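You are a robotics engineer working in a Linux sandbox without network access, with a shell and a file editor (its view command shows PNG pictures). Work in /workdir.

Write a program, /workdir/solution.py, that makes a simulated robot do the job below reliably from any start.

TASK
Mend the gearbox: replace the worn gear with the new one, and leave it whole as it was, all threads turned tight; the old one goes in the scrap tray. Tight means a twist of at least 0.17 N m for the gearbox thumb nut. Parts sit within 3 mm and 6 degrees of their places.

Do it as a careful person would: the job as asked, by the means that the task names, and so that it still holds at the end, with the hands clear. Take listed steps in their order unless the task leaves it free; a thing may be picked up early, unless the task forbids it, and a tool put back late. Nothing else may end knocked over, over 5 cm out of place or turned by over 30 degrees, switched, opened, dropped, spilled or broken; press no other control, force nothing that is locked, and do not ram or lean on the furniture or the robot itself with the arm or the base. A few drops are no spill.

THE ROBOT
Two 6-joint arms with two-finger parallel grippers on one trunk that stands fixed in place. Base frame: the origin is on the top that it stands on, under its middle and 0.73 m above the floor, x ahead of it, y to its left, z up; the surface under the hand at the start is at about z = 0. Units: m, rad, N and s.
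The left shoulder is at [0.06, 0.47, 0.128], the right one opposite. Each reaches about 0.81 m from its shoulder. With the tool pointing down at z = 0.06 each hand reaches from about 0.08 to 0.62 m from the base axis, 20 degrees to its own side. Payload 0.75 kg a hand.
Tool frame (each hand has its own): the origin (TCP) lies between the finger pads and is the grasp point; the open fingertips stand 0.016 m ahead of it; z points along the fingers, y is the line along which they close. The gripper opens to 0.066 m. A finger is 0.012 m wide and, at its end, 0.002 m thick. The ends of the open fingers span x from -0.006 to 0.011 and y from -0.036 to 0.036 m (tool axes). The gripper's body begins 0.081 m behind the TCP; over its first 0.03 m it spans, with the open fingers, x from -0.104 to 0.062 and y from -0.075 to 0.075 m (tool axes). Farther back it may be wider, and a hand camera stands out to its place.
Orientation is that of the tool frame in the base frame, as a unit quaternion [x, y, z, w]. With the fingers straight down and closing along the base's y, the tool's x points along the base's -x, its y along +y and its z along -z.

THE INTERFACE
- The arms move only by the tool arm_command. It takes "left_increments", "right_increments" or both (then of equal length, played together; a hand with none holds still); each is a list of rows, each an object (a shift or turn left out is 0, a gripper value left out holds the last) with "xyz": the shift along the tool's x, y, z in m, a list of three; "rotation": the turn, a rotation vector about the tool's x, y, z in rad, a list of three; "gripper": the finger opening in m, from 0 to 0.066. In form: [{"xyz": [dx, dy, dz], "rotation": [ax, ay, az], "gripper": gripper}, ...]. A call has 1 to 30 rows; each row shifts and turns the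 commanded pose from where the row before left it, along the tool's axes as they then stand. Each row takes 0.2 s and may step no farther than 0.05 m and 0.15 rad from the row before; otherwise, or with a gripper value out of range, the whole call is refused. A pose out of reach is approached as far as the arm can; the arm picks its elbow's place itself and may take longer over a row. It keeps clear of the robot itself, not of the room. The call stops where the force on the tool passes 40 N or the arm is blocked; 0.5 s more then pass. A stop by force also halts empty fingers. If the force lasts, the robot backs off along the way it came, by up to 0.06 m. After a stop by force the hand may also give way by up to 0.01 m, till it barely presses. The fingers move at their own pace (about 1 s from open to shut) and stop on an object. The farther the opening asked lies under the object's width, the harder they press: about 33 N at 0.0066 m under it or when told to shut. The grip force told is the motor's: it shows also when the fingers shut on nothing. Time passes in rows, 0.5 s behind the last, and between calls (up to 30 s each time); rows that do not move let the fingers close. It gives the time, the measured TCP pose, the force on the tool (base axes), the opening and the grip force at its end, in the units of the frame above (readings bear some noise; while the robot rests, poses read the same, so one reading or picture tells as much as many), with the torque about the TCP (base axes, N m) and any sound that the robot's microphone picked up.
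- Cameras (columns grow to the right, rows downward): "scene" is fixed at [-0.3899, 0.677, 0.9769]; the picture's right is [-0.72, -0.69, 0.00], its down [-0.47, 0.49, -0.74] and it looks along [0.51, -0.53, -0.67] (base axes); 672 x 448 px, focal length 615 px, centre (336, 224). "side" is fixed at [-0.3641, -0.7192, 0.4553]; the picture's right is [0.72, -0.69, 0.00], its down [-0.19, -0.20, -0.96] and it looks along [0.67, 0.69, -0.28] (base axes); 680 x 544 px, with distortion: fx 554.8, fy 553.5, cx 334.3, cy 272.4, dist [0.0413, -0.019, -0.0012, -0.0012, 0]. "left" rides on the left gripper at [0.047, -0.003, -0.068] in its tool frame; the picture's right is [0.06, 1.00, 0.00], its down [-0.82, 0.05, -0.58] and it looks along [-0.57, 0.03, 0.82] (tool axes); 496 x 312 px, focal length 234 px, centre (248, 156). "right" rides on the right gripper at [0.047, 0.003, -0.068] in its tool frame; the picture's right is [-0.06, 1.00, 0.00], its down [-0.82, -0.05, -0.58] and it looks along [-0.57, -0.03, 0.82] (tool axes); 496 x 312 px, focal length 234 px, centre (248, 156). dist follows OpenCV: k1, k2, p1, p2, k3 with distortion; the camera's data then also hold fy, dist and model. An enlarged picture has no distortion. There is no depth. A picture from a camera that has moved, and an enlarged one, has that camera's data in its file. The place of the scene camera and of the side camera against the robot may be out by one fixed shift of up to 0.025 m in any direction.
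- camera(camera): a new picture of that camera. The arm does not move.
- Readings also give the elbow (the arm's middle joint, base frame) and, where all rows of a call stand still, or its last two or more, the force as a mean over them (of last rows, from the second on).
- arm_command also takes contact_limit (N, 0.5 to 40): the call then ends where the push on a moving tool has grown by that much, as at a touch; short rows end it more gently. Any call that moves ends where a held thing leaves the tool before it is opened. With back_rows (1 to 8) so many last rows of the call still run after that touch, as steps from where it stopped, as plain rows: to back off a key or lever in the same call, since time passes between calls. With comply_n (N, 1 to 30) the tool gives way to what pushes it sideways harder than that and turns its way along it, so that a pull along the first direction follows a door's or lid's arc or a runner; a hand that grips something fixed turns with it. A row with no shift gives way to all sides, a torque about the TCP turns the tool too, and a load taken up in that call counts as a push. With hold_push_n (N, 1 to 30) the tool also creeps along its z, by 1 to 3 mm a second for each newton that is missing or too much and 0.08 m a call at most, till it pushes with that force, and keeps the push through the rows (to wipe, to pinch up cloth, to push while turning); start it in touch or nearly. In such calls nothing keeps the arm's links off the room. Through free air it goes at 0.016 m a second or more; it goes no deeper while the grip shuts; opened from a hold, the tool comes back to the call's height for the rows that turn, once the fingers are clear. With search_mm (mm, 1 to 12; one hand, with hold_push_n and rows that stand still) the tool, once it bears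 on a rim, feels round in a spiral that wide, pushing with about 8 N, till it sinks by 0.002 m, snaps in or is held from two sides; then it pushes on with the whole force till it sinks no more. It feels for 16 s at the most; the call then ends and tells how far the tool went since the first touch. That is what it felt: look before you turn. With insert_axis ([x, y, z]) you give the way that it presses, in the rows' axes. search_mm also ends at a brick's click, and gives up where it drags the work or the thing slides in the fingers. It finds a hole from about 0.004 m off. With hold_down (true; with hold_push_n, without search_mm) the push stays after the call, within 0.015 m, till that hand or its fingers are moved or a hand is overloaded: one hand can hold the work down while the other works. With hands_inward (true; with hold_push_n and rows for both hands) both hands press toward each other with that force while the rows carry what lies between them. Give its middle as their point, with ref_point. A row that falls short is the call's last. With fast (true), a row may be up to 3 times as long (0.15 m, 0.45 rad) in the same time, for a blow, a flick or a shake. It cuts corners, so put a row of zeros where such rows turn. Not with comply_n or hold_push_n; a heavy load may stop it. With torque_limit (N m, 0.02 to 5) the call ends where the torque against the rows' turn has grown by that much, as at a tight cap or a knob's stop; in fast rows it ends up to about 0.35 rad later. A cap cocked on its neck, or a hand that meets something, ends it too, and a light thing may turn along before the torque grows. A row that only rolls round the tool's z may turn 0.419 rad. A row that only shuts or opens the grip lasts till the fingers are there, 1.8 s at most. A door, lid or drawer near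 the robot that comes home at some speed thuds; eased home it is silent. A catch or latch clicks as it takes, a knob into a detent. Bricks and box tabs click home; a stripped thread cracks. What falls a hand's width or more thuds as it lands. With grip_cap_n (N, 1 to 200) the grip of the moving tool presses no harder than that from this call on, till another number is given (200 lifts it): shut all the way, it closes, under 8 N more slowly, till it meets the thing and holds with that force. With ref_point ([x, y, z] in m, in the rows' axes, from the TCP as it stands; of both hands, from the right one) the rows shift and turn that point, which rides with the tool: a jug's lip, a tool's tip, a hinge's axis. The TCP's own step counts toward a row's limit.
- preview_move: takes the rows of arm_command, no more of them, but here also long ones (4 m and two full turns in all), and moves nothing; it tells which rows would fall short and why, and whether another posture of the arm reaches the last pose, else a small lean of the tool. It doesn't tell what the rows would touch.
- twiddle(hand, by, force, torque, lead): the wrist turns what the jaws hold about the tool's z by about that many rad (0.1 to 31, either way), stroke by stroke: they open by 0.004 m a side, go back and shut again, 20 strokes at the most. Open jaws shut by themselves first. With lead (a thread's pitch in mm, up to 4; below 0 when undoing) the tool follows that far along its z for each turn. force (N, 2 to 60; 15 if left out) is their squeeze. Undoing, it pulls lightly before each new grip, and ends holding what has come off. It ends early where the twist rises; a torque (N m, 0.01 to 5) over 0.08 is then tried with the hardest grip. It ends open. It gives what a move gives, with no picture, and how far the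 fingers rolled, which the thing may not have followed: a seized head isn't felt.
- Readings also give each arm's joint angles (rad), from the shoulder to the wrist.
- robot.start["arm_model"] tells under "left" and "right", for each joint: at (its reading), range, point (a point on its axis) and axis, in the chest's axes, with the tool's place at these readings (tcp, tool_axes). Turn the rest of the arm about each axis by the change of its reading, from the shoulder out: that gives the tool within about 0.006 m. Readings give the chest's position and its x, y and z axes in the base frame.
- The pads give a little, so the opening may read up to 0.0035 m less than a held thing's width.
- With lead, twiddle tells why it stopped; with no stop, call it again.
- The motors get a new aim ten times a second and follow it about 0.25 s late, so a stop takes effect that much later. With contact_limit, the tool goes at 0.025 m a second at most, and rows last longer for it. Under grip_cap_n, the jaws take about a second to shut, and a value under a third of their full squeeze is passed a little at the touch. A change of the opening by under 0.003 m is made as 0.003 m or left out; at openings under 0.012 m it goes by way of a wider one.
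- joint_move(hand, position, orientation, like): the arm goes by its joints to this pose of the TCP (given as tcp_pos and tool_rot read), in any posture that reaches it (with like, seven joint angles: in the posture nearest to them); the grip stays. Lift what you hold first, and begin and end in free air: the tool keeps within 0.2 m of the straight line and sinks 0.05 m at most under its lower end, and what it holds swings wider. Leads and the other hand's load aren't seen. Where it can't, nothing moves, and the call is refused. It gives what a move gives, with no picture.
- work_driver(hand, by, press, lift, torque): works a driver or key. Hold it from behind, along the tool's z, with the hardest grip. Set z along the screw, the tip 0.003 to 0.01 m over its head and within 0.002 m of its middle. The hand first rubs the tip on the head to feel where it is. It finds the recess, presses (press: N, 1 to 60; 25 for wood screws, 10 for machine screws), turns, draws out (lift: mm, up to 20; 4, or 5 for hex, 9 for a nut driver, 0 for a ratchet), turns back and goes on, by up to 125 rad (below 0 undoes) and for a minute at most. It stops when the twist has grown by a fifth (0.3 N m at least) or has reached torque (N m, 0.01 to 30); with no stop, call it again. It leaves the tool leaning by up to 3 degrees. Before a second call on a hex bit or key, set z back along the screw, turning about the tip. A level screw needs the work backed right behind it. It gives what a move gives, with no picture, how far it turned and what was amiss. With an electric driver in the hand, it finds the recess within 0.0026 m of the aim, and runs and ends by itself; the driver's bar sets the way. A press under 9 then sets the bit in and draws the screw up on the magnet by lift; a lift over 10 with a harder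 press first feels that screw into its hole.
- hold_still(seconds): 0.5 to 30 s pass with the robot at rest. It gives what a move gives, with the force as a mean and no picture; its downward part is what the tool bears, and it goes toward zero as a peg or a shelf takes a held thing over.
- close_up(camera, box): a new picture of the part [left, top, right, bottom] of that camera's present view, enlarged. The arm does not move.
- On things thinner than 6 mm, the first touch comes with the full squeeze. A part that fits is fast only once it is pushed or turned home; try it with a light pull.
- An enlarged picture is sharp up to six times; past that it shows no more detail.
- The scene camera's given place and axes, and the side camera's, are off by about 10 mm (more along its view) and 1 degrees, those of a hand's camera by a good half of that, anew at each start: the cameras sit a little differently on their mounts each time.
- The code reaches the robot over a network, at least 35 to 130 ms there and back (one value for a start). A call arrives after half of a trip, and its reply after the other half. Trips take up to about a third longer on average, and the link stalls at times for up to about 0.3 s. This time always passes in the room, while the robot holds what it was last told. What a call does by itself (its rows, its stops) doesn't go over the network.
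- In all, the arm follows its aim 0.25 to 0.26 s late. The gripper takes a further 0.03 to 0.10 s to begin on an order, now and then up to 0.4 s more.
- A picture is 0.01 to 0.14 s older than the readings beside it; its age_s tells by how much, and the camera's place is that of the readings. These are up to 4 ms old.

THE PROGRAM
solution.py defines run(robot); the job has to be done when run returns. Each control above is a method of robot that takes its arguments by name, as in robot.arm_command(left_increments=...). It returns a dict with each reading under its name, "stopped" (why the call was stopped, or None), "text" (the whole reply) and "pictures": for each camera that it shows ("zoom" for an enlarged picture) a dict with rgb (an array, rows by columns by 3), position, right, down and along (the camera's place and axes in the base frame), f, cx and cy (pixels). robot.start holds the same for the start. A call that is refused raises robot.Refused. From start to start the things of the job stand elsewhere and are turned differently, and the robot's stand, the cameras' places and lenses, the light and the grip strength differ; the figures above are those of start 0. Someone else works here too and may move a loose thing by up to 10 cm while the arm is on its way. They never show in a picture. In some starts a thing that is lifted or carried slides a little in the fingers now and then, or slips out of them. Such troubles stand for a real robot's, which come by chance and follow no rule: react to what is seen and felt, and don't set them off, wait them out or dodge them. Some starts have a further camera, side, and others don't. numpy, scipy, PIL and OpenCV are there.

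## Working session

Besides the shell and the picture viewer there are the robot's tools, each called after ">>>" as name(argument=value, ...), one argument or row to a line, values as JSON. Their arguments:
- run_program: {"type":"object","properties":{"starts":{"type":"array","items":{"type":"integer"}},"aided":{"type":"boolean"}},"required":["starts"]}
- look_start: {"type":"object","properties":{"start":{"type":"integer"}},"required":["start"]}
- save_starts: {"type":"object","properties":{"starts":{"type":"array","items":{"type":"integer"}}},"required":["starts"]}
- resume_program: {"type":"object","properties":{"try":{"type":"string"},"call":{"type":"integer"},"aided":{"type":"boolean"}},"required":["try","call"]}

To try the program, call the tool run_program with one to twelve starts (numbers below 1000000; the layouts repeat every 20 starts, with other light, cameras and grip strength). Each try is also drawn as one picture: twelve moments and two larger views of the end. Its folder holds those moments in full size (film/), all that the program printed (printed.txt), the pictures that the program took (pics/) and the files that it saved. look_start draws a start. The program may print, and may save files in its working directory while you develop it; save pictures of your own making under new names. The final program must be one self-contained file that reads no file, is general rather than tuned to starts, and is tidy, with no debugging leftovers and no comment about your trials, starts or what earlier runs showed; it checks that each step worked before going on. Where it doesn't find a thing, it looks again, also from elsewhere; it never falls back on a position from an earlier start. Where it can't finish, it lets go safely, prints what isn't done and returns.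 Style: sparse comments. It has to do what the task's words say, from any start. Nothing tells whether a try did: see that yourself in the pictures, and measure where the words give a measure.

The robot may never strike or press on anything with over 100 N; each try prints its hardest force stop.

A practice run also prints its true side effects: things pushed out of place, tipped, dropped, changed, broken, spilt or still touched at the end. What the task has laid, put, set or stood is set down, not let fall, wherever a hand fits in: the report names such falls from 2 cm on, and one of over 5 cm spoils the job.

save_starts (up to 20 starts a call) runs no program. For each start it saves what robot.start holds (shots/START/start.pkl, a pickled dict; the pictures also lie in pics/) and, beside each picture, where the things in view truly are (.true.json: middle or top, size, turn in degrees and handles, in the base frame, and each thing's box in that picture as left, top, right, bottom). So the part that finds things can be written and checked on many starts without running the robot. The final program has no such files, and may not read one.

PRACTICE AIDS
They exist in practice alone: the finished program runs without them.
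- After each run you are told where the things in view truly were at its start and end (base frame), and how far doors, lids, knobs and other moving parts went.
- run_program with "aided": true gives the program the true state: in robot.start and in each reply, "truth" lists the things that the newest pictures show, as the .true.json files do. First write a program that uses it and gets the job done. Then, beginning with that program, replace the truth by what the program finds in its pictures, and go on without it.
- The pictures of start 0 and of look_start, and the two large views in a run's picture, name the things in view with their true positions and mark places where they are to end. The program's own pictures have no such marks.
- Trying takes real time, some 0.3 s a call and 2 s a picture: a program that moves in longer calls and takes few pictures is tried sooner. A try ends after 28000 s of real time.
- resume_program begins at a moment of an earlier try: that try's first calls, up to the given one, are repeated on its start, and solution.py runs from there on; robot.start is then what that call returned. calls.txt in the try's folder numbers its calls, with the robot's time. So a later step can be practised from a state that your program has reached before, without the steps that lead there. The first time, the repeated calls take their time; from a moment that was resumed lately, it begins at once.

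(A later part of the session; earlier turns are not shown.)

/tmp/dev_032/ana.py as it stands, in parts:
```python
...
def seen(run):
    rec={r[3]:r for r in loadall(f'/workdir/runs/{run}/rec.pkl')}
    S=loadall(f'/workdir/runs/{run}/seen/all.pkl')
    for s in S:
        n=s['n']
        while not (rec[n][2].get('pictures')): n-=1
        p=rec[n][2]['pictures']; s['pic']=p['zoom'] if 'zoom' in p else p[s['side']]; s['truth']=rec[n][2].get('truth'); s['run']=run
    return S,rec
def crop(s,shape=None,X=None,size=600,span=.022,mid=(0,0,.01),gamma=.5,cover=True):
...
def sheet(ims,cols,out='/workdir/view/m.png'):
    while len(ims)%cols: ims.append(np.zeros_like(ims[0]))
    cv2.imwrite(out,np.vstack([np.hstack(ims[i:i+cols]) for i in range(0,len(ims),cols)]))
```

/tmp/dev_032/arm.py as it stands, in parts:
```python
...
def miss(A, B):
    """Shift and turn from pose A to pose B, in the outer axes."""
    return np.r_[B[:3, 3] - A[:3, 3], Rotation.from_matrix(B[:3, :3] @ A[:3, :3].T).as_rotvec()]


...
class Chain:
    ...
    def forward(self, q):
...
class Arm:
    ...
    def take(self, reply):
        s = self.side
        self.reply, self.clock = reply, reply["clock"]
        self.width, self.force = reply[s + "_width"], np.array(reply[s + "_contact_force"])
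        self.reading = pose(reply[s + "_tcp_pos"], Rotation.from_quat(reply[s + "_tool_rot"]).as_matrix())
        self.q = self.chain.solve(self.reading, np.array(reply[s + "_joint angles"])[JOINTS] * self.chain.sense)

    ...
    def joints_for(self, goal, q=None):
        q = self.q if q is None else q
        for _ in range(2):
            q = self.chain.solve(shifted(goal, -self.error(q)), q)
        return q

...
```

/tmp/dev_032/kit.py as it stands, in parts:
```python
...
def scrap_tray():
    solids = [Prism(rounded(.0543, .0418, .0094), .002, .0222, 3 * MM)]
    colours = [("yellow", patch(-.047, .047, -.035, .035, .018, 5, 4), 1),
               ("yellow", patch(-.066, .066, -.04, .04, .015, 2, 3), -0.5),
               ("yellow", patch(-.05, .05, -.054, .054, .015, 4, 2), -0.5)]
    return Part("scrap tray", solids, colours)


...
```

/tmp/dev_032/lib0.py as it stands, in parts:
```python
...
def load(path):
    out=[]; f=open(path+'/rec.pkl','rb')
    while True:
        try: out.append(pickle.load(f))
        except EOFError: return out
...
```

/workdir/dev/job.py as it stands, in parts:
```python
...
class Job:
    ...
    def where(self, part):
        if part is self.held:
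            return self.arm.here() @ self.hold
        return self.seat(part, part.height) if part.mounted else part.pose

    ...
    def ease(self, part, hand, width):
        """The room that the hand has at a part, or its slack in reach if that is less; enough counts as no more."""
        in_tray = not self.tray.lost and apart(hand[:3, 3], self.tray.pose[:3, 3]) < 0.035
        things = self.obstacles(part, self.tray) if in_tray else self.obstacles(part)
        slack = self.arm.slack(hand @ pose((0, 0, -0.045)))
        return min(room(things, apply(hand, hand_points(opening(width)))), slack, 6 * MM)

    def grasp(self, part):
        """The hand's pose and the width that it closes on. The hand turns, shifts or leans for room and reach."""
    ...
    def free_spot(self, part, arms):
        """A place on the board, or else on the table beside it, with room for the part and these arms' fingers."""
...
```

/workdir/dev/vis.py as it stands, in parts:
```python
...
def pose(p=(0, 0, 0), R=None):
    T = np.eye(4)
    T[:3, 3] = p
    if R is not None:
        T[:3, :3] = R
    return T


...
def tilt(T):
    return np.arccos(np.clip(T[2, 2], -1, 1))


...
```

```bash
cd /workdir; grep -v -E "went|settle" runs/035_start205/log.txt | tail -48 | cut -c1-220; echo; grep -v -E "went|settle" runs/035_start211/log.txt | tail -42 | cut -c1-200; cat dev/mock.py | head -70
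```

```text
 see  293_middle r 470.3 0.08 18 col 0.78 moved [-1.   0.  -1.8  0.5  1.7 -0.7] at [176.9 -17.5  80. ] tilt 1.7 [([0.176, -0.009, 0.088], 24)]
candidates middle gear [([0.187, -0.021, 0.07], 1.39), ([0.199, -0.041, 0.043], 1.34), ([0.2, -0.061, 0.043], 0.75)]
 look 296 r 478.7 0.50 287 surprise [-1.3  0.1  0.2 -0.1 -0.5  0.1] at [  -7.9 -106.7  180.4] G [176.9 -18.6   0.1] m [ 1.  -0.1 -0.1  0.2]
candidates middle gear [([0.179, 0.001, 0.056], 1.29), ([0.175, -0.024, 0.083], 1.04), ([0.189, 0.019, 0.043], 0.92)]
 see  297_middle r 478.7 0.35 86 col 0.94 moved [ 17.6  -2.9 -17.2   5.   22.9   3.1] at [177.5 -16.5  72.9] tilt 23.5 [([0.176, -0.009, 0.088], 24)]
 see  298_middle r 478.7 0.39 95 col 0.94 moved [-6.3 -0.9  9.1  5.  23.   3.1] at [177.2 -17.6  74. ] tilt 23.5 [([0.176, -0.009, 0.088], 24)]
 see  299_middle r 478.7 0.36 89 col 0.95 moved [-4.5 -0.1  3.   4.3 15.1 -2.1] at [177.3 -17.3  73.7] tilt 23.5 [([0.176, -0.009, 0.088], 24)]
 see  300_middle r 478.7 0.37 90 col 0.94 moved [-5.1 -0.3  4.   3.5 15.3 -2.6] at [177.3 -17.2  73.6] tilt 23.5 [([0.176, -0.009, 0.088], 24)]
 look 302 r 483.9 0.53 306 surprise [ 0.3 -0.2  0.5  0.   0.1 -0. ] at [  -8.2 -105.8  180.3] G [177.1 -18.5   0.2] m [ 1.  -0.1 -0.1  0.3]
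candidates middle gear [([0.187, 0.014, 0.043], 1.25), ([0.177, -0.011, 0.07], 1.17), ([0.175, -0.031, 0.083], 0.87)]
 see  303_middle r 483.9 0.09 20 col 0.91 moved [-1.7  0.4  2.6 -0.9  0.3 -1. ] at [187.   15.8  40.6] tilt 1.0 [([0.176, -0.009, 0.088], 24)]
 see  304_middle r 483.9 0.36 88 col 0.95 moved [ 6.2 -1.5 -3.2  4.4 23.3  3.1] at [176.9 -17.4  73.2] tilt 23.7 [([0.176, -0.009, 0.088], 24)]
 see  305_middle r 483.9 0.32 79 col 0.95 moved [ 24.7   1.5 -22.7   6.7  19.4   2.4] at [177.1 -17.1  72.6] tilt 23.7 [([0.176, -0.009, 0.088], 24)]
 see  306_middle r 483.9 0.36 89 col 0.95 moved [-6.9  0.5  5.9  1.4 13.1 -1.4] at [176.8 -17.9  73.2] tilt 23.7 [([0.176, -0.009, 0.088], 24)]
 look 308 r 488.9 0.51 289 surprise [-0.5  0.   0.  -0.  -0.3 -0.1] at [  -8.1 -108.1  181.4] G [177.  -18.5   0.2] m [ 1.  -0.1 -0.1  0.3]
candidates middle gear [([0.179, 0.001, 0.056], 1.23), ([0.175, -0.024, 0.083], 1.08), ([0.187, 0.022, 0.043], 0.91)]
 see  309_middle r 488.9 0.37 91 col 0.94 moved [ 18.3  -2.6 -17.6   5.1  23.    3. ] at [177.  -16.8  73.5] tilt 23.5 [([0.176, -0.009, 0.088], 24)]
 see  310_middle r 488.9 0.36 88 col 0.94 moved [-6.2 -0.6  8.7  5.2 23.   3.1] at [176.8 -17.7  74.3] tilt 23.6 [([0.176, -0.009, 0.088], 24)]
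 see  311_middle r 488.9 0.37 90 col 0.94 moved [-1.3 -0.4  0.1  3.2 15.1  2.9] at [176.9 -17.1  73.8] tilt 23.5 [([0.176, -0.009, 0.088], 24)]
 see  312_middle r 488.9 0.38 93 col 0.94 moved [-7.3  0.6  4.5  2.7 13.8  4.6] at [176.8 -17.4  74. ] tilt 23.6 [([0.176, -0.009, 0.088], 24)]
 look 314 r 494.0 0.54 311 surprise [ 0.2  0.4  0.5 -0.   0.   0.1] at [  -7.  -127.   180.7] G [177.1 -18.5   0.2] m [ 1.  -0.1 -0.1  0.3]
candidates middle gear [([0.179, 0.004, 0.056], 1.19), ([0.189, 0.022, 0.043], 1.07), ([0.175, -0.024, 0.083], 0.99)]
 see  315_middle r 494.0 0.32 80 col 0.89 moved [ 19.2  -4.  -17.2   6.   22.6   3.4] at [177.4 -15.5  73.1] tilt 23.4 [([0.176, -0.009, 0.088], 24)]
 see  316_middle r 494.0 0.08 20 col 0.91 moved [ 3.   1.2 -0.6 -4.4  3.3 -1.2] at [187.3  19.   43.8] tilt 5.5 [([0.176, -0.009, 0.088], 24)]
 see  317_middle r 494.0 0.36 88 col 0.88 moved [-6.4 -0.4  8.3  6.  22.8  3.3] at [176.9 -17.5  74.7] tilt 23.6 [([0.176, -0.009, 0.088], 24)]
 see  318_middle r 494.0 0.36 88 col 0.89 moved [-5.1 -0.6  3.2  7.2 14.2 -3.4] at [177.  -17.1  74.4] tilt 23.6 [([0.176, -0.009, 0.088], 24)]
 see  319_middle r 494.0 0.11 27 col 0.86 moved [-4.2  0.6  3.6  1.  -0.7  1.9] at [184.1  24.4  38.9] tilt 7.2 [([0.176, -0.009, 0.088], 24)]
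 see  320_middle r 494.0 0.35 87 col 0.90 moved [ 2.8 -2.  -3.4  6.1 14.5 -4.5] at [177.  -16.6  73.9] tilt 23.5 [([0.176, -0.009, 0.088], 24)]
 look 322 r 500.2 0.54 311 surprise [ 0.1 -0.  -0.1 -0.1  0.2 -0.1] at [ -6.9 -86.5 181. ] G [177.1 -18.5   0.2] m [ 1.  -0.1 -0.1  0.3]
candidates middle gear [([0.187, 0.009, 0.043], 1.3), ([0.177, -0.011, 0.07], 1.14), ([0.175, -0.031, 0.083], 0.82)]
 see  323_middle r 500.2 0.15 36 col 0.99 moved [ 14.8   2.  -18.    4.8  17.    1.2] at [180.8  -4.4  61.3] tilt 17.6 [([0.176, -0.009, 0.088], 24)]
 see  324_middle r 500.2 0.40 97 col 0.99 moved [ 6.8 -2.  -4.   4.1 23.4 -3.6] at [177.  -18.1  74. ] tilt 23.7 [([0.176, -0.009, 0.088], 24)]
 see  325_middle r 500.2 0.39 96 col 0.99 moved [-3.7  0.1  2.8  3.6 11.8 -2.3] at [176.9 -18.2  74. ] tilt 23.8 [([0.176, -0.009, 0.088], 24)]
 see  326_middle r 500.2 0.38 92 col 0.99 moved [-6.4  0.8  6.4  1.6 12.  -2.8] at [176.9 -18.3  73.8] tilt 23.7 [([0.176, -0.009, 0.088], 24)]
 look 328 r 507.0 0.46 188 surprise [ 1.8 -4.7  4.3 -0.3  1.  -0.2] at [  -6.9 -254.6  182.5] G [177.1 -18.5   0.2] m [ 1.  -0.1 -0.1  0.3]
candidates middle gear [([0.182, -0.006, 0.07], 0.73), ([0.177, -0.031, 0.083], 0.62), ([0.288, -0.221, 0.009], 0.54)]
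FINGERS left 0.76 [6.2 6.3 1.7]
 look 335 l 516.9 0.32 141 surprise [ 2.1  3.6 -3.9 -1.4  0.5  0.1] at [ -7.3 287.5 180.2] G [177.2 -18.3   0.2] m [ 1.1  0.3  0.1 -0.1]
candidates middle gear [([0.177, -0.021, 0.056], 1.43), ([0.172, 0.007, 0.07], 1.18), ([0.17, 0.029, 0.083], 0.99)]
 see  336_middle l 516.9 0.10 23 col 0.94 moved [  6.3   4.4  -3.1 -10.   -2.4   1.1] at [178.4 -13.3  59.1] tilt 10.3 [([0.176, -0.009, 0.088], 24)]
 see  337_middle l 516.9 0.14 29 col 0.90 moved [ -1.1   3.1  -1.3 -10.   -2.   -0.2] at [175.4   7.   71.3] tilt 10.2 [([0.176, -0.009, 0.088], 24)]
 see  338_middle l 516.9 0.59 149 col 1.00 moved [ 2.4  0.8 -2.1  1.2 -3.6  0.4] at [175.  -17.5  75.2] tilt 23.6 [([0.176, -0.009, 0.088], 24)]
TROUBLE 527.2 the arm can't go that way
TROUBLE 528.1 the arm can't go that way
TROUBLE 529.0 the arm can't go that way
TROUBLE 529.9 the arm can't go that way
TROUBLE 530.9 the arm can't go that way
TROUBLE 531.8 the arm can't go that way

 see  373_middle r 551.5 0.04 10 col 0.00 moved [ 0.3 -0.3  3.9 -0.9  1.6  0.8] at [ 277.  -167.5   44.3] tilt 1.9 [([0.46, -0.163, 0.024], 124)]
 see  374_middle r 551.5 0.04 9 col 0.00 moved [ 0.3  0.4  0.3  0.3 -0.1  1.4] at [ 276.3 -167.4   52.9] tilt 0.3 [([0.46, -0.163, 0.024], 124)]
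 see  375_middle r 551.5 0.05 12 col 0.00 moved [-0.2  0.2 -0.8  1.9 -0.3  0.3] at [ 276.5 -167.    59. ] tilt 1.9 [([0.46, -0.163, 0.024], 124)]
 see  376_middle r 551.5 0.04 11 col 0.00 moved [-0.2  0.6 -0.7 -0.6  0.2  2.3] at [ 276.1 -167.    63.9] tilt 0.7 [([0.46, -0.163, 0.024], 124)]
 see  377_middle r 551.5 0.06 15 col 0.00 moved [-0.2 -0.3 -2.1 -2.1  0.5 -0.9] at [ 277.  -166.9   70.3] tilt 2.2 [([0.46, -0.163, 0.024], 124)]
 see  378_middle r 551.5 0.08 20 col 0.00 moved [-0.8 -0.8 -4.2 -1.6 -0.4  2.4] at [ 277.5 -166.3   77.4] tilt 1.6 [([0.46, -0.163, 0.024], 124)]
 see  379_middle r 551.5 0.08 18 col 0.00 moved [-0.4 -0.7  0.3 -1.9  0.1  2.4] at [ 277.4 -166.8   77.9] tilt 1.9 [([0.46, -0.163, 0.024], 124)]
candidates middle gear [([0.459, -0.176, 0.009], 0.6), ([0.43, -0.309, 0.009], 0.41), ([0.252, -0.112, 0.043], 0.38)]
 look 382 r 560.8 0.64 143 surprise [ 0.8  0.4 -0.5 -0.  -0.1 -0.1] at [ -39.6 -170.   183.9] G [ 276.7 -167.1    0.2] m [ 1.  -0.   0.1  0.3]
candidates middle gear [([0.459, -0.172, 0.009], 0.83), ([0.414, -0.297, 0.009], 0.62), ([0.352, -0.114, 0.009], 0.44)]
 see  383_middle r 560.8 0.09 23 col 0.64 moved [ 3.9  1.5 -3.  -2.3  0.1  1.2] at [ 455.2 -173.    11.9] tilt 2.4 [([0.46, -0.163, 0.024], 124)]
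 see  384_middle r 560.8 0.15 40 col 0.82 moved [-7.7 -0.5  4.8  2.  -2.  -0.7] at [ 461.5 -160.8    7.1] tilt 15.5 [([0.46, -0.163, 0.024], 124)]
 look 386 r 564.5 0.59 156 surprise [-0.3 -1.6  1.3  0.3 -0.1  0.4] at [ -42.8 -166.6  179.7] G [ 276.7 -167.1    0.1] m [ 1.  -0.1  0.1  0.3]
candidates middle gear [([0.459, -0.179, 0.009], 0.58), ([0.415, -0.294, 0.009], 0.51), ([0.327, -0.152, 0.043], 0.41)]
 look 388 r 567.6 0.54 147 surprise [-1.  -0.7 -3.   0.3 -0.6 -0.3] at [  -1.8 -226.2  179.5] G [ 276.8 -167.     0.1] m [ 1.  -0.   0.1  0.3]
candidates middle gear [([0.417, -0.299, 0.009], 0.59), ([0.457, -0.184, 0.009], 0.37), ([0.345, -0.319, 0.009], 0.28)]
 look 390 r 571.5 0.46 211 surprise [-0.3  0.5  2.4 -0.2  0.6  0.2] at [-106.9 -105.3  178.5] G [ 276.8 -166.9    0.2] m [ 1.  -0.   0.1  0.4]
candidates middle gear [([0.415, -0.294, 0.009], 0.53), ([0.354, -0.109, 0.009], 0.39), ([0.302, -0.102, 0.056], 0.37)]
 look 392 r 575.5 0.73 229 surprise [-0.1  1.2 -0.3 -0.3 -0.4  0.1] at [ 20.8 -87.5 179.1] G [ 276.8 -166.6    0.2] m [ 1.  -0.   0.1  0.4]
candidates middle gear [([0.464, -0.164, 0.009], 0.84), ([0.449, -0.149, 0.009], 0.5), ([0.277, -0.254, 0.043], 0.41)]
 see  393_middle r 575.5 0.12 32 col 0.76 moved [ -1.8   1.7   4.3 -12.5   8.9  -0.5] at [ 464.5 -161.3    4.6] tilt 15.4 [([0.46, -0.163, 0.024], 124)]
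 see  394_middle r 575.5 0.48 122 col 0.60 moved [  6.5   0.3 -10.1 -11.1  11.3   1.1] at [ 443.8 -172.5   30. ] tilt 45.2 [([0.46, -0.163, 0.024], 124)]
 look 396 r 581.1 0.62 133 surprise [ 0.2 -0.9 -0.3  0.3  0.1 -0. ] at [-106.7   61.2  179.8] G [ 276.8 -166.6    0.1] m [ 1.  -0.1  0.1  0.4]
candidates middle gear [([0.264, -0.107, 0.043], 0.41), ([0.254, -0.129, 0.07], 0.31), ([0.227, -0.089, 0.056], 0.28)]
 look 398 r 584.5 0.76 106 surprise [ 0.8  1.7 -0.9 -0.5  0.5  0.2] at [ 39.8  75.8 178.6] G [ 276.8 -166.6    0.1] m [ 1.  -0.1  0.1  0.4]
candidates middle gear [([0.454, -0.169, 0.009], 0.61), ([0.462, -0.149, 0.009], 0.49), ([0.277, -0.079, 0.043], 0.38)]
FINGERS left 0.9 [ 1.8 -2.7  8.9]
 look 405 l 594.6 0.48 149 surprise [ -2.2 -11.    4.   -1.1  -1.   -6.2] at [-106.   439.8  181.5] G [ 276.8 -166.6    0.1] m [0. 0. 0. 0.]
candidates middle gear [([0.25, -0.011, 0.009], 0.41), ([0.247, 0.027, 0.009], 0.26), ([0.334, 0.162, 0.009], 0.24)]
 look 407 l 598.4 0.00 0 surprise [-0. -0. -0.  0. -0. -0.] at [ 24.7 416.  180. ] G [ 277.7 -163.4    0.2] m [0.3 0.1 0.  0. ]
candidates middle gear [([0.464, 0.2, 0.009], 0.34), ([0.456, 0.155, 0.009], 0.34), ([0.416, 0.205, 0.009], 0.31)]
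 look 409 l 600.7 0.00 0 surprise [ 0. -0. -0.  0. -0. -0.] at [-43.1 497.5 179.4] G [ 277.7 -163.4    0.2] m [0.3 0.1 0.  0. ]
candidates middle gear [([0.446, 0.162, 0.009], 0.37), ([0.404, 0.167, 0.009], 0.36), ([0.409, 0.212, 0.009], 0.36)]
 look 411 l 602.7 0.00 0 surprise [ 0. -0. -0. -0. -0. -0.] at [ -1.4 559.4 178.4] G [ 277.7 -163.4    0.2] m [0.3 0.1 0.  0. ]
candidates middle gear [([0.451, 0.21, 0.009], 0.3), ([0.451, 0.19, 0.009], 0.3), ([0.411, 0.212, 0.009], 0.22)]
 look 414 r 607.6 0.61 329 surprise [ 1.6 -1.5 -0.5  0.2  0.1  0.1] at [  21.7 -252.8  181.6] G [ 277.7 -163.4    0.2] m [ 1.  -0.1  0.1  0.4]
candidates middle gear [([0.323, -0.176, 0.043], 0.39), ([0.323, -0.198, 0.056], 0.37), ([0.323, -0.221, 0.07], 0.34)]
 look 416 r 610.9 0.79 61 surprise [ 0.1 -0.1 -0.3  0.  -0.1 -0.1] at [   1.8 -285.8  179.9] G [ 277.6 -163.3    0.2] m [ 1.  -0.1  0.1  0.4]
candidates middle gear [([0.421, -0.298, 0.009], 0.4), ([0.351, -0.321, 0.009], 0.26), ([0.348, -0.298, 0.009], 0.24)]
 look 418 r 614.2 0.53 248 surprise [-0.4  1.4 -4.3  0.3  0.3  0.1] at [  85.9 -285.8  176.6] G [ 277.6 -163.3    0.2] m [ 1.  -0.1  0.1  0.3]
candidates middle gear [([0.423, -0.298, 0.009], 0.45), ([0.295, -0.258, 0.043], 0.35), ([0.328, -0.183, 0.043], 0.28)]
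FAILED LookupError('the middle gear is nowhere to be seen') [([0.46, -0.163, 0.024], 124, -118.0)] 
"""Kinematic stand-in for logic, reach and clearance checks."""
import sys,pickle,json,os; sys.path.insert(0,'/workdir/dev')
import devlog; devlog.show=lambda *a,**k:None; devlog.checkpoint=lambda j,i,n='':devlog.note('=== STEP',n,j.robot.t)
import job as JM, arm as AM
from job import *
class Mock:
    Refused=Exception
    def __init__(s,n):
        s.start=pickle.load(open(f'/workdir/shots/{n}/start.pkl','rb')); s.state={k:v for k,v in s.start.items() if k!='pictures'}; s.t=0; s.pics=0; s.calls=0
        s.C={h:pose(s.start[h+'_tcp_pos'],Rotation.from_quat(s.start[h+'_tool_rot']).as_matrix()) for h in('left','right')}
        s.truth={o['name']:o for o in json.load(open(f'/workdir/shots/{n}/pics/000_scene.true.json'))['things']}
        s.q=None; s.worst=[]; s.nut={}; s.minroom=(1,''); s.far=0
    def arm_command(s,torque_limit=None,**k):
        (key,rows),=k.items(); h=key.split('_')[0]; J=s.job; a=[x for x in J.arms if x.side==h][0]; q=a.q.copy(); stop=None; s.calls+=1
        assert 1<=len(rows)<=30
        for r in rows:
            x=np.r_[r.get('xyz',[0,0,0]),r.get('rotation',[0,0,0])].astype(float)
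            assert np.linalg.norm(x[:3])<=.05 and np.linalg.norm(x[3:])<=(.419 if not x[:5].any() else .15),x
            s.C[h]=s.C[h]@step(x); q0=q; q=a.chain.solve(s.C[h],q); T=a.chain.forward(q)[0]; e=np.abs(miss(T,s.C[h])).max(); s.t+=.2
            if e>2e-3: s.worst.append((round(s.t),round(e,3),np.round(T[:3,3],3)))
            s.far=max(s.far,apart(T[:3,3],a.shoulder))
            if 'gripper' in r:
                w=r['gripper']
                if w==0:
                    p=min((p for p in J.parts if p is not J.tray and not p.lost),key=lambda p:np.linalg.norm(apply(J.where(p),UP*p.grip)-T[:3,3])); w=p.width-.001; s.gripped=p
                else: s.gripped=None
                if len(r)==1: s.t+=.6
                s.state[h+'_width']=w
            p=getattr(s,'gripped',None)
            if p in J.nuts and not x[:5].any() and T[2,3]<.108:
                s.nut[p]=s.nut.get(p,0)+(q[5]-q0[5])/6.283*MM; s.nut[p]=min(s.nut[p],THREAD+1e-5)
                if torque_limit and s.nut[p]<0: stop='torque'; break
            if J.survey.case is not None:
                near=min((p for p in J.parts if not p.lost and p is not J.tray),key=lambda p:np.linalg.norm(J.where(p)[:3,3]-T[:3,3]))
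                if apart(T[:3,3],J.survey.case[:3,3])>.1 or T[2,3]>.125:
                  if not near.mounted or T[2,3]>.125:
                    d=room(J.obstacles(J.held or near,J.tray),apply(T,hand_points(s.state[h+'_width'])))
                    if d<s.minroom[0]: s.minroom=(round(d,4),round(s.t),np.round(T[:3,3],3))
        s.t+=.6
        j=np.zeros(7); j[JOINTS]=q*a.chain.sense
        s.state.update({h+'_tcp_pos':T[:3,3],h+'_tool_rot':Rotation.from_matrix(T[:3,:3]).as_quat(),h+'_joint angles':j,'stopped':stop,'clock':round(s.t,1),h+'_moment':[0,0,-s.nut.get(p,0)/MM*6.283*.5 if p in J.nuts else 0]})
        return dict(s.state)
class MJob(Job):
    def look(s,needed=True): s.robot.pics+=1
    def see(s,part,guess,cov,view=None,enough=0):
        s.robot.pics+=view is None and bool(part.teeth or not(s.held is part or part.mounted))
        if part in s.nuts and cov[0,0]<(.5*MM)**2 and cov[2,2]>(2*MM)**2:
            h=s.robot.nut[part]; return s.seat(part,h+(.004 if h>THREAD else 0))
        return guess
    def overview(s): return None
    def find_gearbox(s):
        g=np.array(s.robot.truth['bearing bridge']['centre'])*[1,1,0]; s.survey.case=pose(g)
        next(s.lookouts([g],g)); s.survey.restart(pose(g)); s.case_lost=False
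    def hunt(s,part):
        if part is s.tray: T=s.survey.case@pose((0,.178,.009))
        else: o=s.robot.truth['new gear']; T=pose(np.array(o['centre'])-[0,0,.0095],turn([o['tilt']*DEG,0,0]))
        next(s.lookouts([T[:3,3]],T[:3,3])); part.pose,part.lost=T,False
    def lay(s,T):
        s.robot.laid.append('%s:%s(%d,%d)'%(s.arm.side[0],s.held.name.split()[0],*((inv(s.survey.case)@T)[:2,3]*1e3))); Job.lay(s,T)
AM.PLAY[:]=1e-5
AM.Friction.learn=lambda *a:None
Arm.picture=lambda s:None
Arm.see_fingers=lambda s:setattr(s,"sureness",1)
if __name__=='__main__':
    os.chdir('/tmp')
    for n in map(int,sys.argv[1:]) if sys.argv[1:] else range(20):
        open('log.txt','w'); r=Mock(n); r.laid=[]; J=r.job=MJob(r); J.work()
        print(n,'t',round(r.t),'calls',r.calls,'pics',r.pics,'far %.3f'%r.far,'room',r.minroom,'short',r.worst[:2],' '.join(r.laid))
```

```bash
cd /workdir; cat > /tmp/r205.py <<'E'
import sys,os; sys.path.insert(0,'/workdir/dev'); os.chdir('/tmp')
from ana import *
run='035_start205'
job,n=pickle.load(open(f'/workdir/runs/{run}/cp_t1off.pkl','rb'))
S,rec=seen(run)
s=[s for s in S if s['n']==338][0]
last=max(k for k in rec if k is not None)
for k in range(336,last+1):
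    r=rec[k]; print(k,r[0],list(r[1])[:1],len(list(r[1].values())[0]) if r[0]=='arm_command' else '', r[2]['clock'], r[2]['right_tcp_pos'], r[2]['right_joint angles'])
r=rec[345][2] if 345 in rec else rec[last][2]
arm=job.arms[1]; job.arm=arm; arm.take(r); arm.aim=arm.q.copy()
p=job.middle; p.mounted=False; p.fallen=True; p.pose=s['eye']@s['X']; job.held=None
hand,w=job.grasp(p); print(np.round(hand,3),w,np.degrees(tilt(hand)),job.ease(p,hand,w))
g=hand@pose((0,0,-.045)); q=arm.joints_for(g,np.r_[arm.q[:5],0]); print(q,miss(arm.chain.forward(q)[0],g),arm.q,arm.chain.range)
E
python3 /tmp/r205.py
```

```text
Traceback (most recent call last):
  File "/tmp/r205.py", line 9, in <module>
    r=rec[k]; print(k,r[0],list(r[1])[:1],len(list(r[1].values())[0]) if r[0]=='arm_command' else '', r[2]['clock'], r[2]['right_tcp_pos'], r[2]['right_joint angles'])
                                                                                                      ~~~~^^^^^^^^^
KeyError: 'clock'
```

```bash
cd /workdir; sed -i "s/^    r=rec\[k\]; print.*/    r=rec[k]\n    if r[0]=='arm_command': print(k,list(r[1])[:1],len(list(r[1].values())[0]),r[2]['clock'],r[2]['right_tcp_pos'],r[2]['right_joint angles']); R=r[2]/; s/^r=rec\[345\].*/r=R/" /tmp/r205.py; python3 /tmp/r205.py
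```

```text
339 ['left_increments'] 12 524.7 [0.3515, -0.3985, 0.2198] [0.23, -0.164, 0.0, 1.784, 0.014, 1.569, -0.543]
340 ['right_increments'] 9 527.2 [0.3519, -0.3982, 0.2198] [0.23, -0.164, 0.0, 1.784, 0.016, 1.566, 2.993]
341 ['right_increments'] 1 528.1 [0.3519, -0.3982, 0.2198] [0.23, -0.164, 0.0, 1.784, 0.016, 1.566, 3.0]
342 ['right_increments'] 1 529.0 [0.3519, -0.3982, 0.2198] [0.23, -0.164, 0.0, 1.784, 0.016, 1.566, 3.0]
343 ['right_increments'] 1 529.9 [0.3519, -0.3982, 0.2198] [0.23, -0.164, 0.0, 1.784, 0.016, 1.566, 3.0]
344 ['right_increments'] 1 530.9 [0.3519, -0.3983, 0.2199] [0.23, -0.164, 0.0, 1.784, 0.016, 1.566, 3.0]
345 ['right_increments'] 1 531.8 [0.3519, -0.3983, 0.2199] [0.23, -0.164, 0.0, 1.784, 0.014, 1.566, 3.0]
347 ['right_increments'] 9 534.5 [0.3515, -0.3986, 0.2199] [0.23, -0.164, 0.0, 1.784, 0.014, 1.569, -0.534]
348 ['right_increments'] 3 535.7 [0.3488, -0.3993, 0.2236] [0.239, -0.187, 0.0, 1.792, 0.002, 1.56, -0.532]
[[ 0.116  0.993  0.     0.176]
 [ 0.993 -0.116  0.    -0.012]
 [ 0.     0.    -1.     0.097]
 [ 0.     0.     0.     1.   ]] 0.052000000000000005 180.0 0.006
[ 1.3118  0.425   1.2531  0.0198  1.4944 -3.0243] [-0.001   0.0029 -0.0036  0.0261 -0.0267  0.0276] [ 0.2384 -0.19    1.7962  0.0024  1.5586  0.5334] [[-3.0543  3.0543]
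 [-1.8151  1.2217]
 [ 0.0349  3.1067]
 [-3.0543  3.0543]
 [-1.8326  2.1991]
 [-3.0543  3.0543]]
```

```bash
cd /workdir; cat > /tmp/r207.py <<'E'
import sys,os; sys.path.insert(0,'/workdir/dev'); os.chdir('/tmp')
from ana import *
run='035_start207'
job,n=pickle.load(open(f'/workdir/runs/{run}/cp_t2on.pkl','rb'))
for p in job.parts: print(p.name,np.round(job.where(p)[:3,3],3),p.mounted,p.lost)
print({p.name:np.round(T[:3,3],3) for p,T in job.kept_free.items()}, job.survey.case[:3,3])
import job as J
for R in (.548,.56,.57,.58,.6):
    J.REACH=R
    try: print(R,job.free_spot(job.middle,job.arms)[:3,3])
    except Trouble as e: print(R,e)
J.REACH=.548; job.kept_free={}
try: print('nokeep',job.free_spot(job.middle,job.arms)[:3,3])
except Trouble as e: print(e)
E
python3 /tmp/r207.py; ls runs/035_start207 runs/035_start207/film
```

```text
thumb nut [0.278 0.015 0.009] False False
thumb nut [ 0.27  -0.224  0.009] False False
bridge [ 0.329 -0.112  0.009] False False
middle gear [0.306 0.076 0.008] False False
worn gear [ 0.178 -0.078  0.043] True False
new gear [ 0.331 -0.298  0.01 ] False False
scrap tray [0.175 0.058 0.005] False False
{} [ 0.1783 -0.1143  0.    ]
0.548 there is no room for the middle gear
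0.56 there is no room for the middle gear
0.57 there is no room for the middle gear
0.58 [0.3263 0.0376 0.009 ]
0.6 [0.3059 0.0673 0.009 ]
there is no room for the middle gear
runs/035_start207:
calls.txt
cp_0.pkl
cp_1.pkl
cp_2.pkl
cp_3.pkl
cp_t0off.pkl
cp_t0on.pkl
cp_t1off.pkl
cp_t1on.pkl
cp_t2off.pkl
cp_t2on.pkl
film
film.png
log.txt
pics
printed.txt
rec.pkl
seen
solution.py

runs/035_start207/film:
00_0s.png
01_32s.png
02_69s.png
03_110s.png
04_162s.png
05_230s.png
06_302s.png
07_385s.png
08_456s.png
09_504s.png
10_572s.png
11_623s.png
```

```bash
cd /workdir; cat dev/slips.py; grep -l "left the tool" runs/*/log.txt runs/*/printed.txt 2>/dev/null | sed 's#/[a-z]*.txt##' | sort -u | while read d; do echo "## $d"; [ -f $d/log.txt ] && grep -E "^=== STEP|left the tool" $d/log.txt | grep -B1 "STOP" | grep -v "^--" | cut -c1-130; done
```

```text
import sys,glob
sys.path.insert(0,'/workdir/dev')
from ana import *
for p in sorted(sum((glob.glob('/workdir/runs/%s*/log.txt'%b) for b in sys.argv[1:]),[])):
    L=open(p).read().split('\n')
    for i,l in enumerate(L):
        if 'STOP' in l and 'left the tool' in l:
            t=float(l.split()[1]); step=[x for x in L[:i] if x.startswith('=== STEP')][-1].split('call')[0]
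            rec=loadall(p[:-7]+'rec.pkl'); r=[x for x in rec if x[2].get('clock')==t and x[2].get('stopped')][0]; side='left' if 'left hand' in l else 'right'
            print(p[14:26],step,t,r[2][side+'_tcp_pos'],len(list(r[1].values())[0]),l.split('stopped')[1][:12],[x for x in L[:i] if x.startswith(('GRIP','PULL'))][-1][:30],r[2]['text'][-150:].replace('\n',' ') if 0 else '')
            print('    ',[x for x in L[i:] if x.startswith(' see')][0][:200])
## runs/007_start4
    STOP stopped in row 7 (left hand): the held thing left the tool; the commanded pose is now the measured one
## runs/019_start88
=== STEP 3 take off the bridge call 115 clock 244.1 real 430
    STOP 261.3 stopped in row 14 (right hand): the held thing left the tool; the commanded pose is now the measured one
## runs/019_start97
=== STEP 7 fit the middle gear call 197 clock 363.7 real 557
    STOP 378.5 stopped in row 5 (right hand): the held thing left the tool; the commanded pose is now the measured one
## runs/019_start98
=== STEP 7 fit the middle gear call 188 clock 346.2 real 566
    STOP 357.5 stopped in row 4 (right hand): the held thing left the tool; the commanded pose is now the measured one
## runs/020_start110
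## runs/020_start111
## runs/021_start111
=== STEP 1  call 14 clock 25.7 real 34
    STOP 46.3 stopped in row 8 (right hand): the held thing left the tool; the commanded pose is now the measured one
## runs/024_start134
=== STEP 4 take off the middle gear call 142 clock 273.4 real 591
    STOP 286.0 stopped in row 7 (right hand): the held thing left the tool; the commanded pose is now the measured one
## runs/026_start130
=== STEP 3 take off the bridge call 124 clock 248.2 real 509
    STOP 270.2 stopped in row 5 (left hand): the held thing left the tool; the commanded pose is now the measured one
## runs/026_start132
=== STEP 4 take off the middle gear call 126 clock 254.7 real 528
    STOP 267.9 stopped in row 8 (right hand): the held thing left the tool; the commanded pose is now the measured one
## runs/031_start188
=== STEP 8 fit the bridge call 210 clock 368.4 real 801
    STOP 381.8 stopped in row 13 (right hand): the held thing left the tool; the commanded pose is now the measured one
## runs/031_start189
=== STEP 7 fit the middle gear call 210 clock 359.1 real 785
    STOP 371.6 stopped in row 8 (right hand): the held thing left the tool; the commanded pose is now the measured one
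## runs/031_start193
=== STEP 7 fit the middle gear call 191 clock 339.5 real 714
    STOP 355.7 stopped in row 6 (right hand): the held thing left the tool; the commanded pose is now the measured one
## runs/035_start209
=== STEP t1off trial call 311 clock 506.8 real 1247
    STOP 557.9 stopped in row 7 (right hand): the held thing left the tool; the commanded pose is now the measured one
## runs/035_start210
=== STEP t1off trial call 229 clock 378.0 real 910
    STOP 388.6 stopped in row 7 (left hand): the held thing left the tool; the commanded pose is now the measured one
```

```bash
cd /workdir; cat runs/0{19,24,26,28,29,31,32}_*/printed.txt | grep -i "trying again" | sed 's/row [0-9]*/row N/; s/(left hand)//; s/(right hand)//' | sort | uniq -c | sort -rn; ls -d runs/0{19,20,24,26,28,29,31,32}_* | wc -l
```

```text
      9 Trying again: stopped in row N : the held thing left the tool
      8 Trying again: the gearbox is not where it was
      6 Trying again: the thumb nut is not where it was
      5 Trying again: the new gear is not where it was
      3 Trying again: the bridge is not where it was
      2 Trying again: the thumb nut slid in the fingers
      2 Trying again: the new gear slid in the fingers
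      2 Trying again: the middle gear is not where it was
      1 Trying again: the scrap tray is not where it was
      1 Trying again: the middle gear slid in the fingers
      1 Trying again: the bridge slid in the fingers
      1 Trying again: stopped in row N : the force on the tool passed its limit at 40 N (the readings are from after the stop)
      1 Trying again: something is in the way of the middle gear
96
```

```bash
cd /workdir; for d in runs/031_start19[0-9]; do echo $d; grep -E "see  .*scrap|^SCRAP|^LAY worn" $d/log.txt | sed 's/moved \[[^]]*\]//' | cut -c1-150; grep " look" $d/log.txt | tail -40 | head -1 | sed 's/.*G \[/G [/'; done; cat start0/pics/000_scene.true.json 2>/dev/null | head -c 1500; python3 -c "
import json
for o in json.load(open('/workdir/shots/0/pics/000_scene.true.json'))['things']: print(o)"
```

```text
runs/031_start190
 see  023_scrap l 41.8 0.74 147 col 0.86  at [324.8 210.2   4.4] tilt 3.5 [([0.325, 0.213, 0.02], 0)]
 see  172_scrap l 334.6 0.76 74 col 0.75  at [322.5 208.5   2.7] tilt 1.4 [([0.325, 0.213, 0.02], 0)]
LAY worn gear 340.5 [0.323 0.208 0.013] short -2.1 [-1.3  1.1  0.6]
 see  181_scrap l 345.6 0.73 107 col 0.88  at [322.7 208.5   3.5] tilt 1.3 [([0.325, 0.213, 0.02], 0)]
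SCRAP [ 0.7 -0.   7.1]
G [323.5  33.5   0.1] m [ 0.5 -0.1 -0.   0.1]
runs/031_start191
 see  018_scrap l 28.3 0.81 147 col 0.70  at [274.2  11.    2.4] tilt 1.9 [([0.275, 0.013, 0.02], 0)]
 see  154_scrap r 287.0 0.78 84 col 0.65  at [274.1  16.9   5.6] tilt 1.7 [([0.275, 0.013, 0.02], 0)]
LAY worn gear 291.6 [0.274 0.016 0.013] short -0.4 [-3.7 -7.4 -0.2]
 see  163_scrap r 297.2 0.87 74 col 0.70  at [274.5  15.3   6. ] tilt 0.2 [([0.275, 0.013, 0.02], 0)]
SCRAP [0.8 1.2 6.5]
G [ 276.9 -163.3    0.4] m [ 1.  -0.  -0.1  0.1]
runs/031_start192
 see  021_scrap l 28.9 0.74 151 col 0.65  at [278.  162.    4.9] tilt 1.6 [([0.275, 0.163, 0.02], 0)]
 see  187_scrap l 334.5 0.83 97 col 0.59  at [275.7 162.    4.9] tilt 1.5 [([0.275, 0.162, 0.02], 0)]
LAY worn gear 340.1 [0.276 0.162 0.013] short -0.9 [-0.3  0.1  2.5]
 see  196_scrap l 344.8 0.80 130 col 0.79  at [276.3 162.1   5.5] tilt 1.6 [([0.275, 0.162, 0.02], 0)]
SCRAP [0.8 0.6 6.3]
G [276.  -14.6  -0.4] m [0.9 0.2 0.3 0. ]
runs/031_start193
 see  021_scrap l 29.8 0.47 81 col 0.80  at [186.3 111.1  -5.1] tilt 3.1 [([0.175, 0.113, 0.02], 0)]
 see  160_scrap l 297.1 0.39 16 col 0.45  at [185.2 110.   -5.4] tilt 0.0 [([0.175, 0.113, 0.02], 0)]
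LAY worn gear 302.6 [0.185 0.11  0.013] short -1.5 [-0.1 -1.8  2.6]
 see  169_scrap l 307.4 0.55 46 col 0.60  at [186.2 117.4  -7.8] tilt 0.1 [([0.175, 0.113, 0.02], 0)]
SCRAP [ 7.9 -0.9 18.9]
G [172.4 -63.9   0.4] m [0.8 0.2 0.  0. ]
runs/031_start194
 see  018_scrap l 29.9 0.88 119 col 0.84  at [180.   53.5   1. ] tilt 1.1 [([0.175, 0.063, 0.02], 0)]
 see  166_scrap r 315.5 0.88 86 col 0.60  at [178.2  60.3   6.5] tilt 1.2 [([0.175, 0.063, 0.02], 0)]
LAY worn gear 320.3 [0.178 0.06  0.013] short 1.0 [-1.1 -3.1  3.4]
 see  175_scrap r 325.8 0.83 87 col 0.90  at [178.2  61.8   7. ] tilt 0.8 [([0.175, 0.063, 0.02], 0)]
SCRAP [ 0.9 -2.1  6.8]
G [ 180.6 -118.4    0.8] m [ 1.  -0.   0.1 -0. ]
runs/031_start195
 see  025_scrap l 41.4 0.81 153 col 0.42  at [325.2 163.4   5.4] tilt 1.7 [([0.325, 0.163, 0.02], 0)]
 see  174_scrap l 330.7 0.71 72 col 0.83  at [324.6 162.1   4. ] tilt 2.3 [([0.325, 0.163, 0.02], 0)]
LAY worn gear 336.4 [0.325 0.163 0.013] short -1.3 [-2.2  0.9  1.7]
 see  183_scrap l 341.6 0.78 128 col 0.89  at [324.7 162.1   4.8] tilt 2.8 [([0.325, 0.163, 0.02], 0)]
SCRAP [ 0.1 -1.2  6.6]
G [326.2 -14.5   0.3] m [ 1.1 -0.1 -0.3  0.4]
runs/031_start196
 see  025_scrap l 31.8 0.83 130 col 0.85  at [176.2 161.6   1.7] tilt 1.0 [([0.175, 0.163, 0.02], 0)]
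 see  175_scrap l 312.2 0.84 103 col 0.68  at [175.1 162.1   4.4] tilt 2.1 [([0.175, 0.163, 0.02], 0)]
LAY worn gear 317.9 [0.176 0.163 0.013] short -0.6 [-0.9  2.9  6.4]
 see  184_scrap l 322.9 0.78 134 col 0.88  at [175.3 161.5   5.6] tilt 2.8 [([0.175, 0.163, 0.02], 0)]
SCRAP [0.5 1.6 6.8]
G [178.7 -13.6   0.6] m [0. 0. 0. 0.]
runs/031_start197
 see  021_scrap l 29.8 0.72 146 col 0.66  at [324.3 118.6   4.7] tilt 3.0 [([0.325, 0.113, 0.02], 0)]
LAY worn gear 311.5 [ 0.162 -0.02   0.   ] short 1.2 [1.1 4.3 5.7]
 see  188_scrap l 340.1 0.91 40 col 0.39  at [323.4 117.5   8.8] tilt 0.2 [([0.325, 0.113, 0.02], 0)]
LAY worn gear 345.4 [0.323 0.118 0.013] short -0.2 [ 1.8 -2.7  5.5]
 see  197_scrap l 350.3 0.91 76 col 0.65  at [323.6 117.5   9.1] tilt 0.3 [([0.325, 0.113, 0.02], 0)]
SCRAP [ 0.4 -0.4  3.4]
G [322.1 -59.2   0.1] m [ 1.1  0.  -0.2 -0. ]
runs/031_start198
 see  021_scrap l 30.2 0.78 158 col 0.86  at [223.3 112.4   1.1] tilt 1.7 [([0.225, 0.113, 0.02], 0)]
 see  149_scrap l 286.6 0.94 43 col 0.45  at [219.8 114.5   4.4] tilt 0.1 [([0.225, 0.113, 0.02], 0)]
LAY worn gear 291.9 [0.22  0.114 0.013] short -0.9 [-1.8  0.4  3. ]
 see  158_scrap l 296.8 0.92 75 col 0.65  at [220.2 117.2   4.4] tilt 0.4 [([0.225, 0.113, 0.02], 0)]
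SCRAP [ 0.5 -4.   7.3]
G [221.4 -61.6   0.4] m [ 0.7  0.1 -0.   0. ]
runs/031_start199
 see  021_scrap l 29.7 0.78 159 col 0.76  at [275.8 212.    4. ] tilt 1.1 [([0.275, 0.213, 0.02], 0)]
 see  162_scrap l 306.9 0.90 44 col 0.39  at [274.9 214.3   8.8] tilt 0.6 [([0.275, 0.213, 0.02], 0)]
LAY worn gear 312.4 [0.275 0.214 0.013] short -1.1 [0.3 0.5 3.6]
 see  171_scrap l 317.5 0.91 77 col 0.66  at [275.2 214.2   8.8] tilt 0.3 [([0.275, 0.213, 0.02], 0)]
SCRAP [ 0.7 -0.9  2.9]
G [273.9  36.8  -0.1] m [ 0.6  0.   0.2 -0. ]
{'name': 'output gear', 'centre': [0.175, -0.001, 0.048], 'size': [0.051, 0.051, 0.009], 'yaw': -90.0, 'tilt': 0, 'foot_top_z': [0.043, 0.052], 'box': [367, 271, 380, 290]}
{'name': 'new gear', 'centre': [0.295, -0.178, 0.019], 'size': [0.043, 0.043, 0.019], 'yaw': 165.0, 'tilt': 0, 'foot_top_z': [0.009, 0.028], 'box': [367, 214, 387, 230]}
{'name': 'middle gear', 'centre': [0.175, 0.035, 0.058], 'size': [0.051, 0.051, 0.029], 'yaw': -90.0, 'tilt': 0, 'foot_top_z': [0.043, 0.072], 'box': [345, 277, 368, 297]}
{'name': 'bearing bridge', 'centre': [0.175, 0.035, 0.077], 'size': [0.2, 0.028, 0.008], 'yaw': -90.0, 'tilt': 0, 'foot_top_z': [0.073, 0.081], 'box': [317, 252, 391, 312]}
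{'name': 'gearbox thumb nut', 'centre': [0.175, 0.123, 0.089], 'size': [0.024, 0.024, 0.017], 'yaw': -90.0, 'tilt': 0, 'foot_top_z': [0.081, 0.098], 'box': [317, 292, 331, 306]}
{'name': 'gearbox thumb nut', 'centre': [0.175, -0.053, 0.089], 'size': [0.024, 0.024, 0.017], 'yaw': -90.0, 'tilt': 0, 'foot_top_z': [0.081, 0.098], 'box': [377, 245, 390, 257]}
{'name': 'worn gear', 'centre': [0.175, 0.071, 0.053], 'size': [0.043, 0.043, 0.019], 'yaw': -90.0, 'tilt': 0, 'foot_top_z': [0.043, 0.062], 'box': [336, 295, 354, 309]}
{'name': 'scrap', 'top': [0.175, 0.213, 0.013], 'size': [0.079, 0.104], 'yaw': -90.0}
{'name': 'scrap tray', 'centre': [0.175, 0.213, 0.02], 'size': [0.085, 0.11, 0.022], 'yaw': -90.0, 'tilt': 0, 'foot_top_z': [0.009, 0.031], 'box': [258, 320, 326, 382]}
{'name': 'dust cloth', 'centre': [0.351, 0.424, 0.001], 'corners': [[0.218, 0.56, 0.002], [0.214, 0.3, 0.001], [0.477, 0.293, 0.001], [0.48, 0.553, 0.002]], 'top_z': 0.002, 'own_corners': [[0.218, 0.56, 0.002], [0.214, 0.3, 0.001], [0.477, 0.293, 0.001], [0.48, 0.553, 0.002]], 'lies_open': 1.0, 'box': [48, 314, 245, 448]}
{'name': 'gearbox case', 'centre': [0.2, 0.035, 0.049], 'size': [0.208, 0.13, 0.079], 'yaw': -90.0, 'tilt': 0, 'foot_top_z': [0.009, 0.088], 'box': [296, 254, 402, 341]}
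{'name': 'gearbox leaflet', 'centre': [0.486, 0.026, 0.133], 'size': [0.42, 0.193, 0.265], 'yaw': -91.0, 'tilt': 0, 'foot_top_z': [0.0, 0.265], 'box': [180, 90, 349, 297]}
```

View /workdir/start0/pics/000_scene.png

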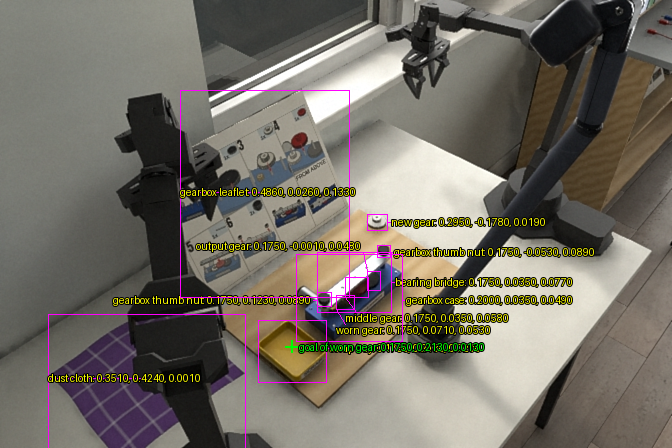

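```bash
cd /workdir; cat > /tmp/tr.py <<'E'
import sys,os; sys.path.insert(0,'/workdir/dev'); os.chdir('/tmp')
from ana import *
t=scrap_tray(); ims=[]
for run in ('031_start193','031_start194','031_start190'):
    S,rec=seen(run)
    for s in S:
        if s['part']=='scrap tray': ims.append(crop(s,t.solids,size=500,span=.08,gamma=.8))
sheet(ims[:9],3)
E
python3 /tmp/tr.py; cat dev/gb.py | head -40
```

```text
from dv import *
from vis import *
import json
def tool(r,h): return pose(r[h+'_tcp_pos'],Rot.from_quat(r[h+'_tool_rot']).as_matrix())
def pic(p):
    j=json.load(open(p+'.json')); j['rgb']=cv2.imread(p+'.png')[:,:,::-1].copy(); return View(j)
par=dict(hx=36,hy=104,top=42.5,sx=29,sy=97,sr=3,sz=43.5,bx=14,by=100,br=8,b0=73,b1=81,hr=3,nr=11.6,n1=98,n0=88,my=68,mz=27,mr=12,m1=90,x0=-115,x1=185,y1=225,post=7,neck=7)
def model(p):
    p={k:v*MM for k,v in p.items()}
    S=[Prism(oblong(-p['hx'],p['hx'],-p['hy'],p['hy']),0.009,p['top'],3*MM,foot=False),Prism(rounded(p['bx'],p['by'],p['br']),p['b0'],p['b1'],3*MM)]
    S+=[Prism(oblong(p['x0'],p['x1'],-p['y1'],p['y1']),0,0.009,10*MM,foot=False)]
    S+=[Ring(p['hr'],p['b1'],(0,y),12) for y in (-.036,0,.036)]
    S+=[Ring(p['sr'],p['sz'],(a*p['sx'],b*p['sy']),8) for a in (-1,1) for b in (-1,1)]
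    for y in (-.088,.088):
        S+=[Prism(circle(p['nr'],32,(0,y)),p['n0'],p['n1']),Prism(circle(p['post'],32,(0,y)),p['top'],p['b0']),Prism(circle(p['neck'],32,(0,y)),p['b1'],p['n0'])]
    S+=[Placed(pose((0,p['my'],p['mz']),turn([0,np.pi/2,0])),[Prism(circle(p['mr'],32),p['hx'],p['m1'],3*MM,foot=False)])]
    S+=[Prism(circle(r,16,(0,y)),z0,z1,None) for r,y,z0,z1 in [(.026,0,.053,.062),(.026,-.036,.043,.052),(.022,.036,.043,.052)]]
    S+=[Prism(oblong(-.055,.055,.135,.221),.009,.031,None)]
    return lambda eye: outline(S,eye)
if __name__=='__main__':
    C=load('/workdir/runs/004_start4'); G=pose((0.175,0.035,0))
    shots=[]; r0=None
    for n,k,r,t in C:
        if n=='arm_command': r0=r
        if n=='camera': shots.append(dict(v=[View(r['pictures']['left'])],r=r0,tag=t))
        if n=='close_up': shots[-1]['v'].append(View(r['pictures']['zoom']))
    v=shots[0]['v'][0]; X0=inv(v.told)@tool(shots[0]['r'],'left')
    fm=locate([(v,finger_shape(s['r']['left_width']),None) for s in shots[:9] for v in s['v']],X0,moved(spread(4,4,9,.5,.5,.5),X0)); M=fm.X
    print(gap(inv(X0),inv(M)),fm.share)
    for s in shots:
        s['cover']=finger_cover(M,s['r']['left_width']); s['X0']=M@inv(tool(s['r'],'left'))@G
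        s['cov']=moved(spread(7,7,7,3,3,3),inv(tool(s['r'],'left'))@G)
    for st,g in ((4,(0.175,0.035,0)),(7,(0.175,-0.115,0))):
        for a in (1,9):
            vs=[pic(f'/workdir/runs/002_start{st}/pics/{i:03d}_zoom') for i in (a,a+1)]
            X=inv(vs[0].told)@pose(g); shots.append(dict(v=vs,cover=None,X0=X,cov=moved(spread(10,10,15,.8,.8,.8),X),r=None))
    sh=model(par)
    for s in shots:
        f=locate([(v,sh,s['cover']) for v in s['v']],s['X0'],s['cov']); s['X']=f.X; s['f']=f
    print([round(s['f'].share,2) for s in shots])
```

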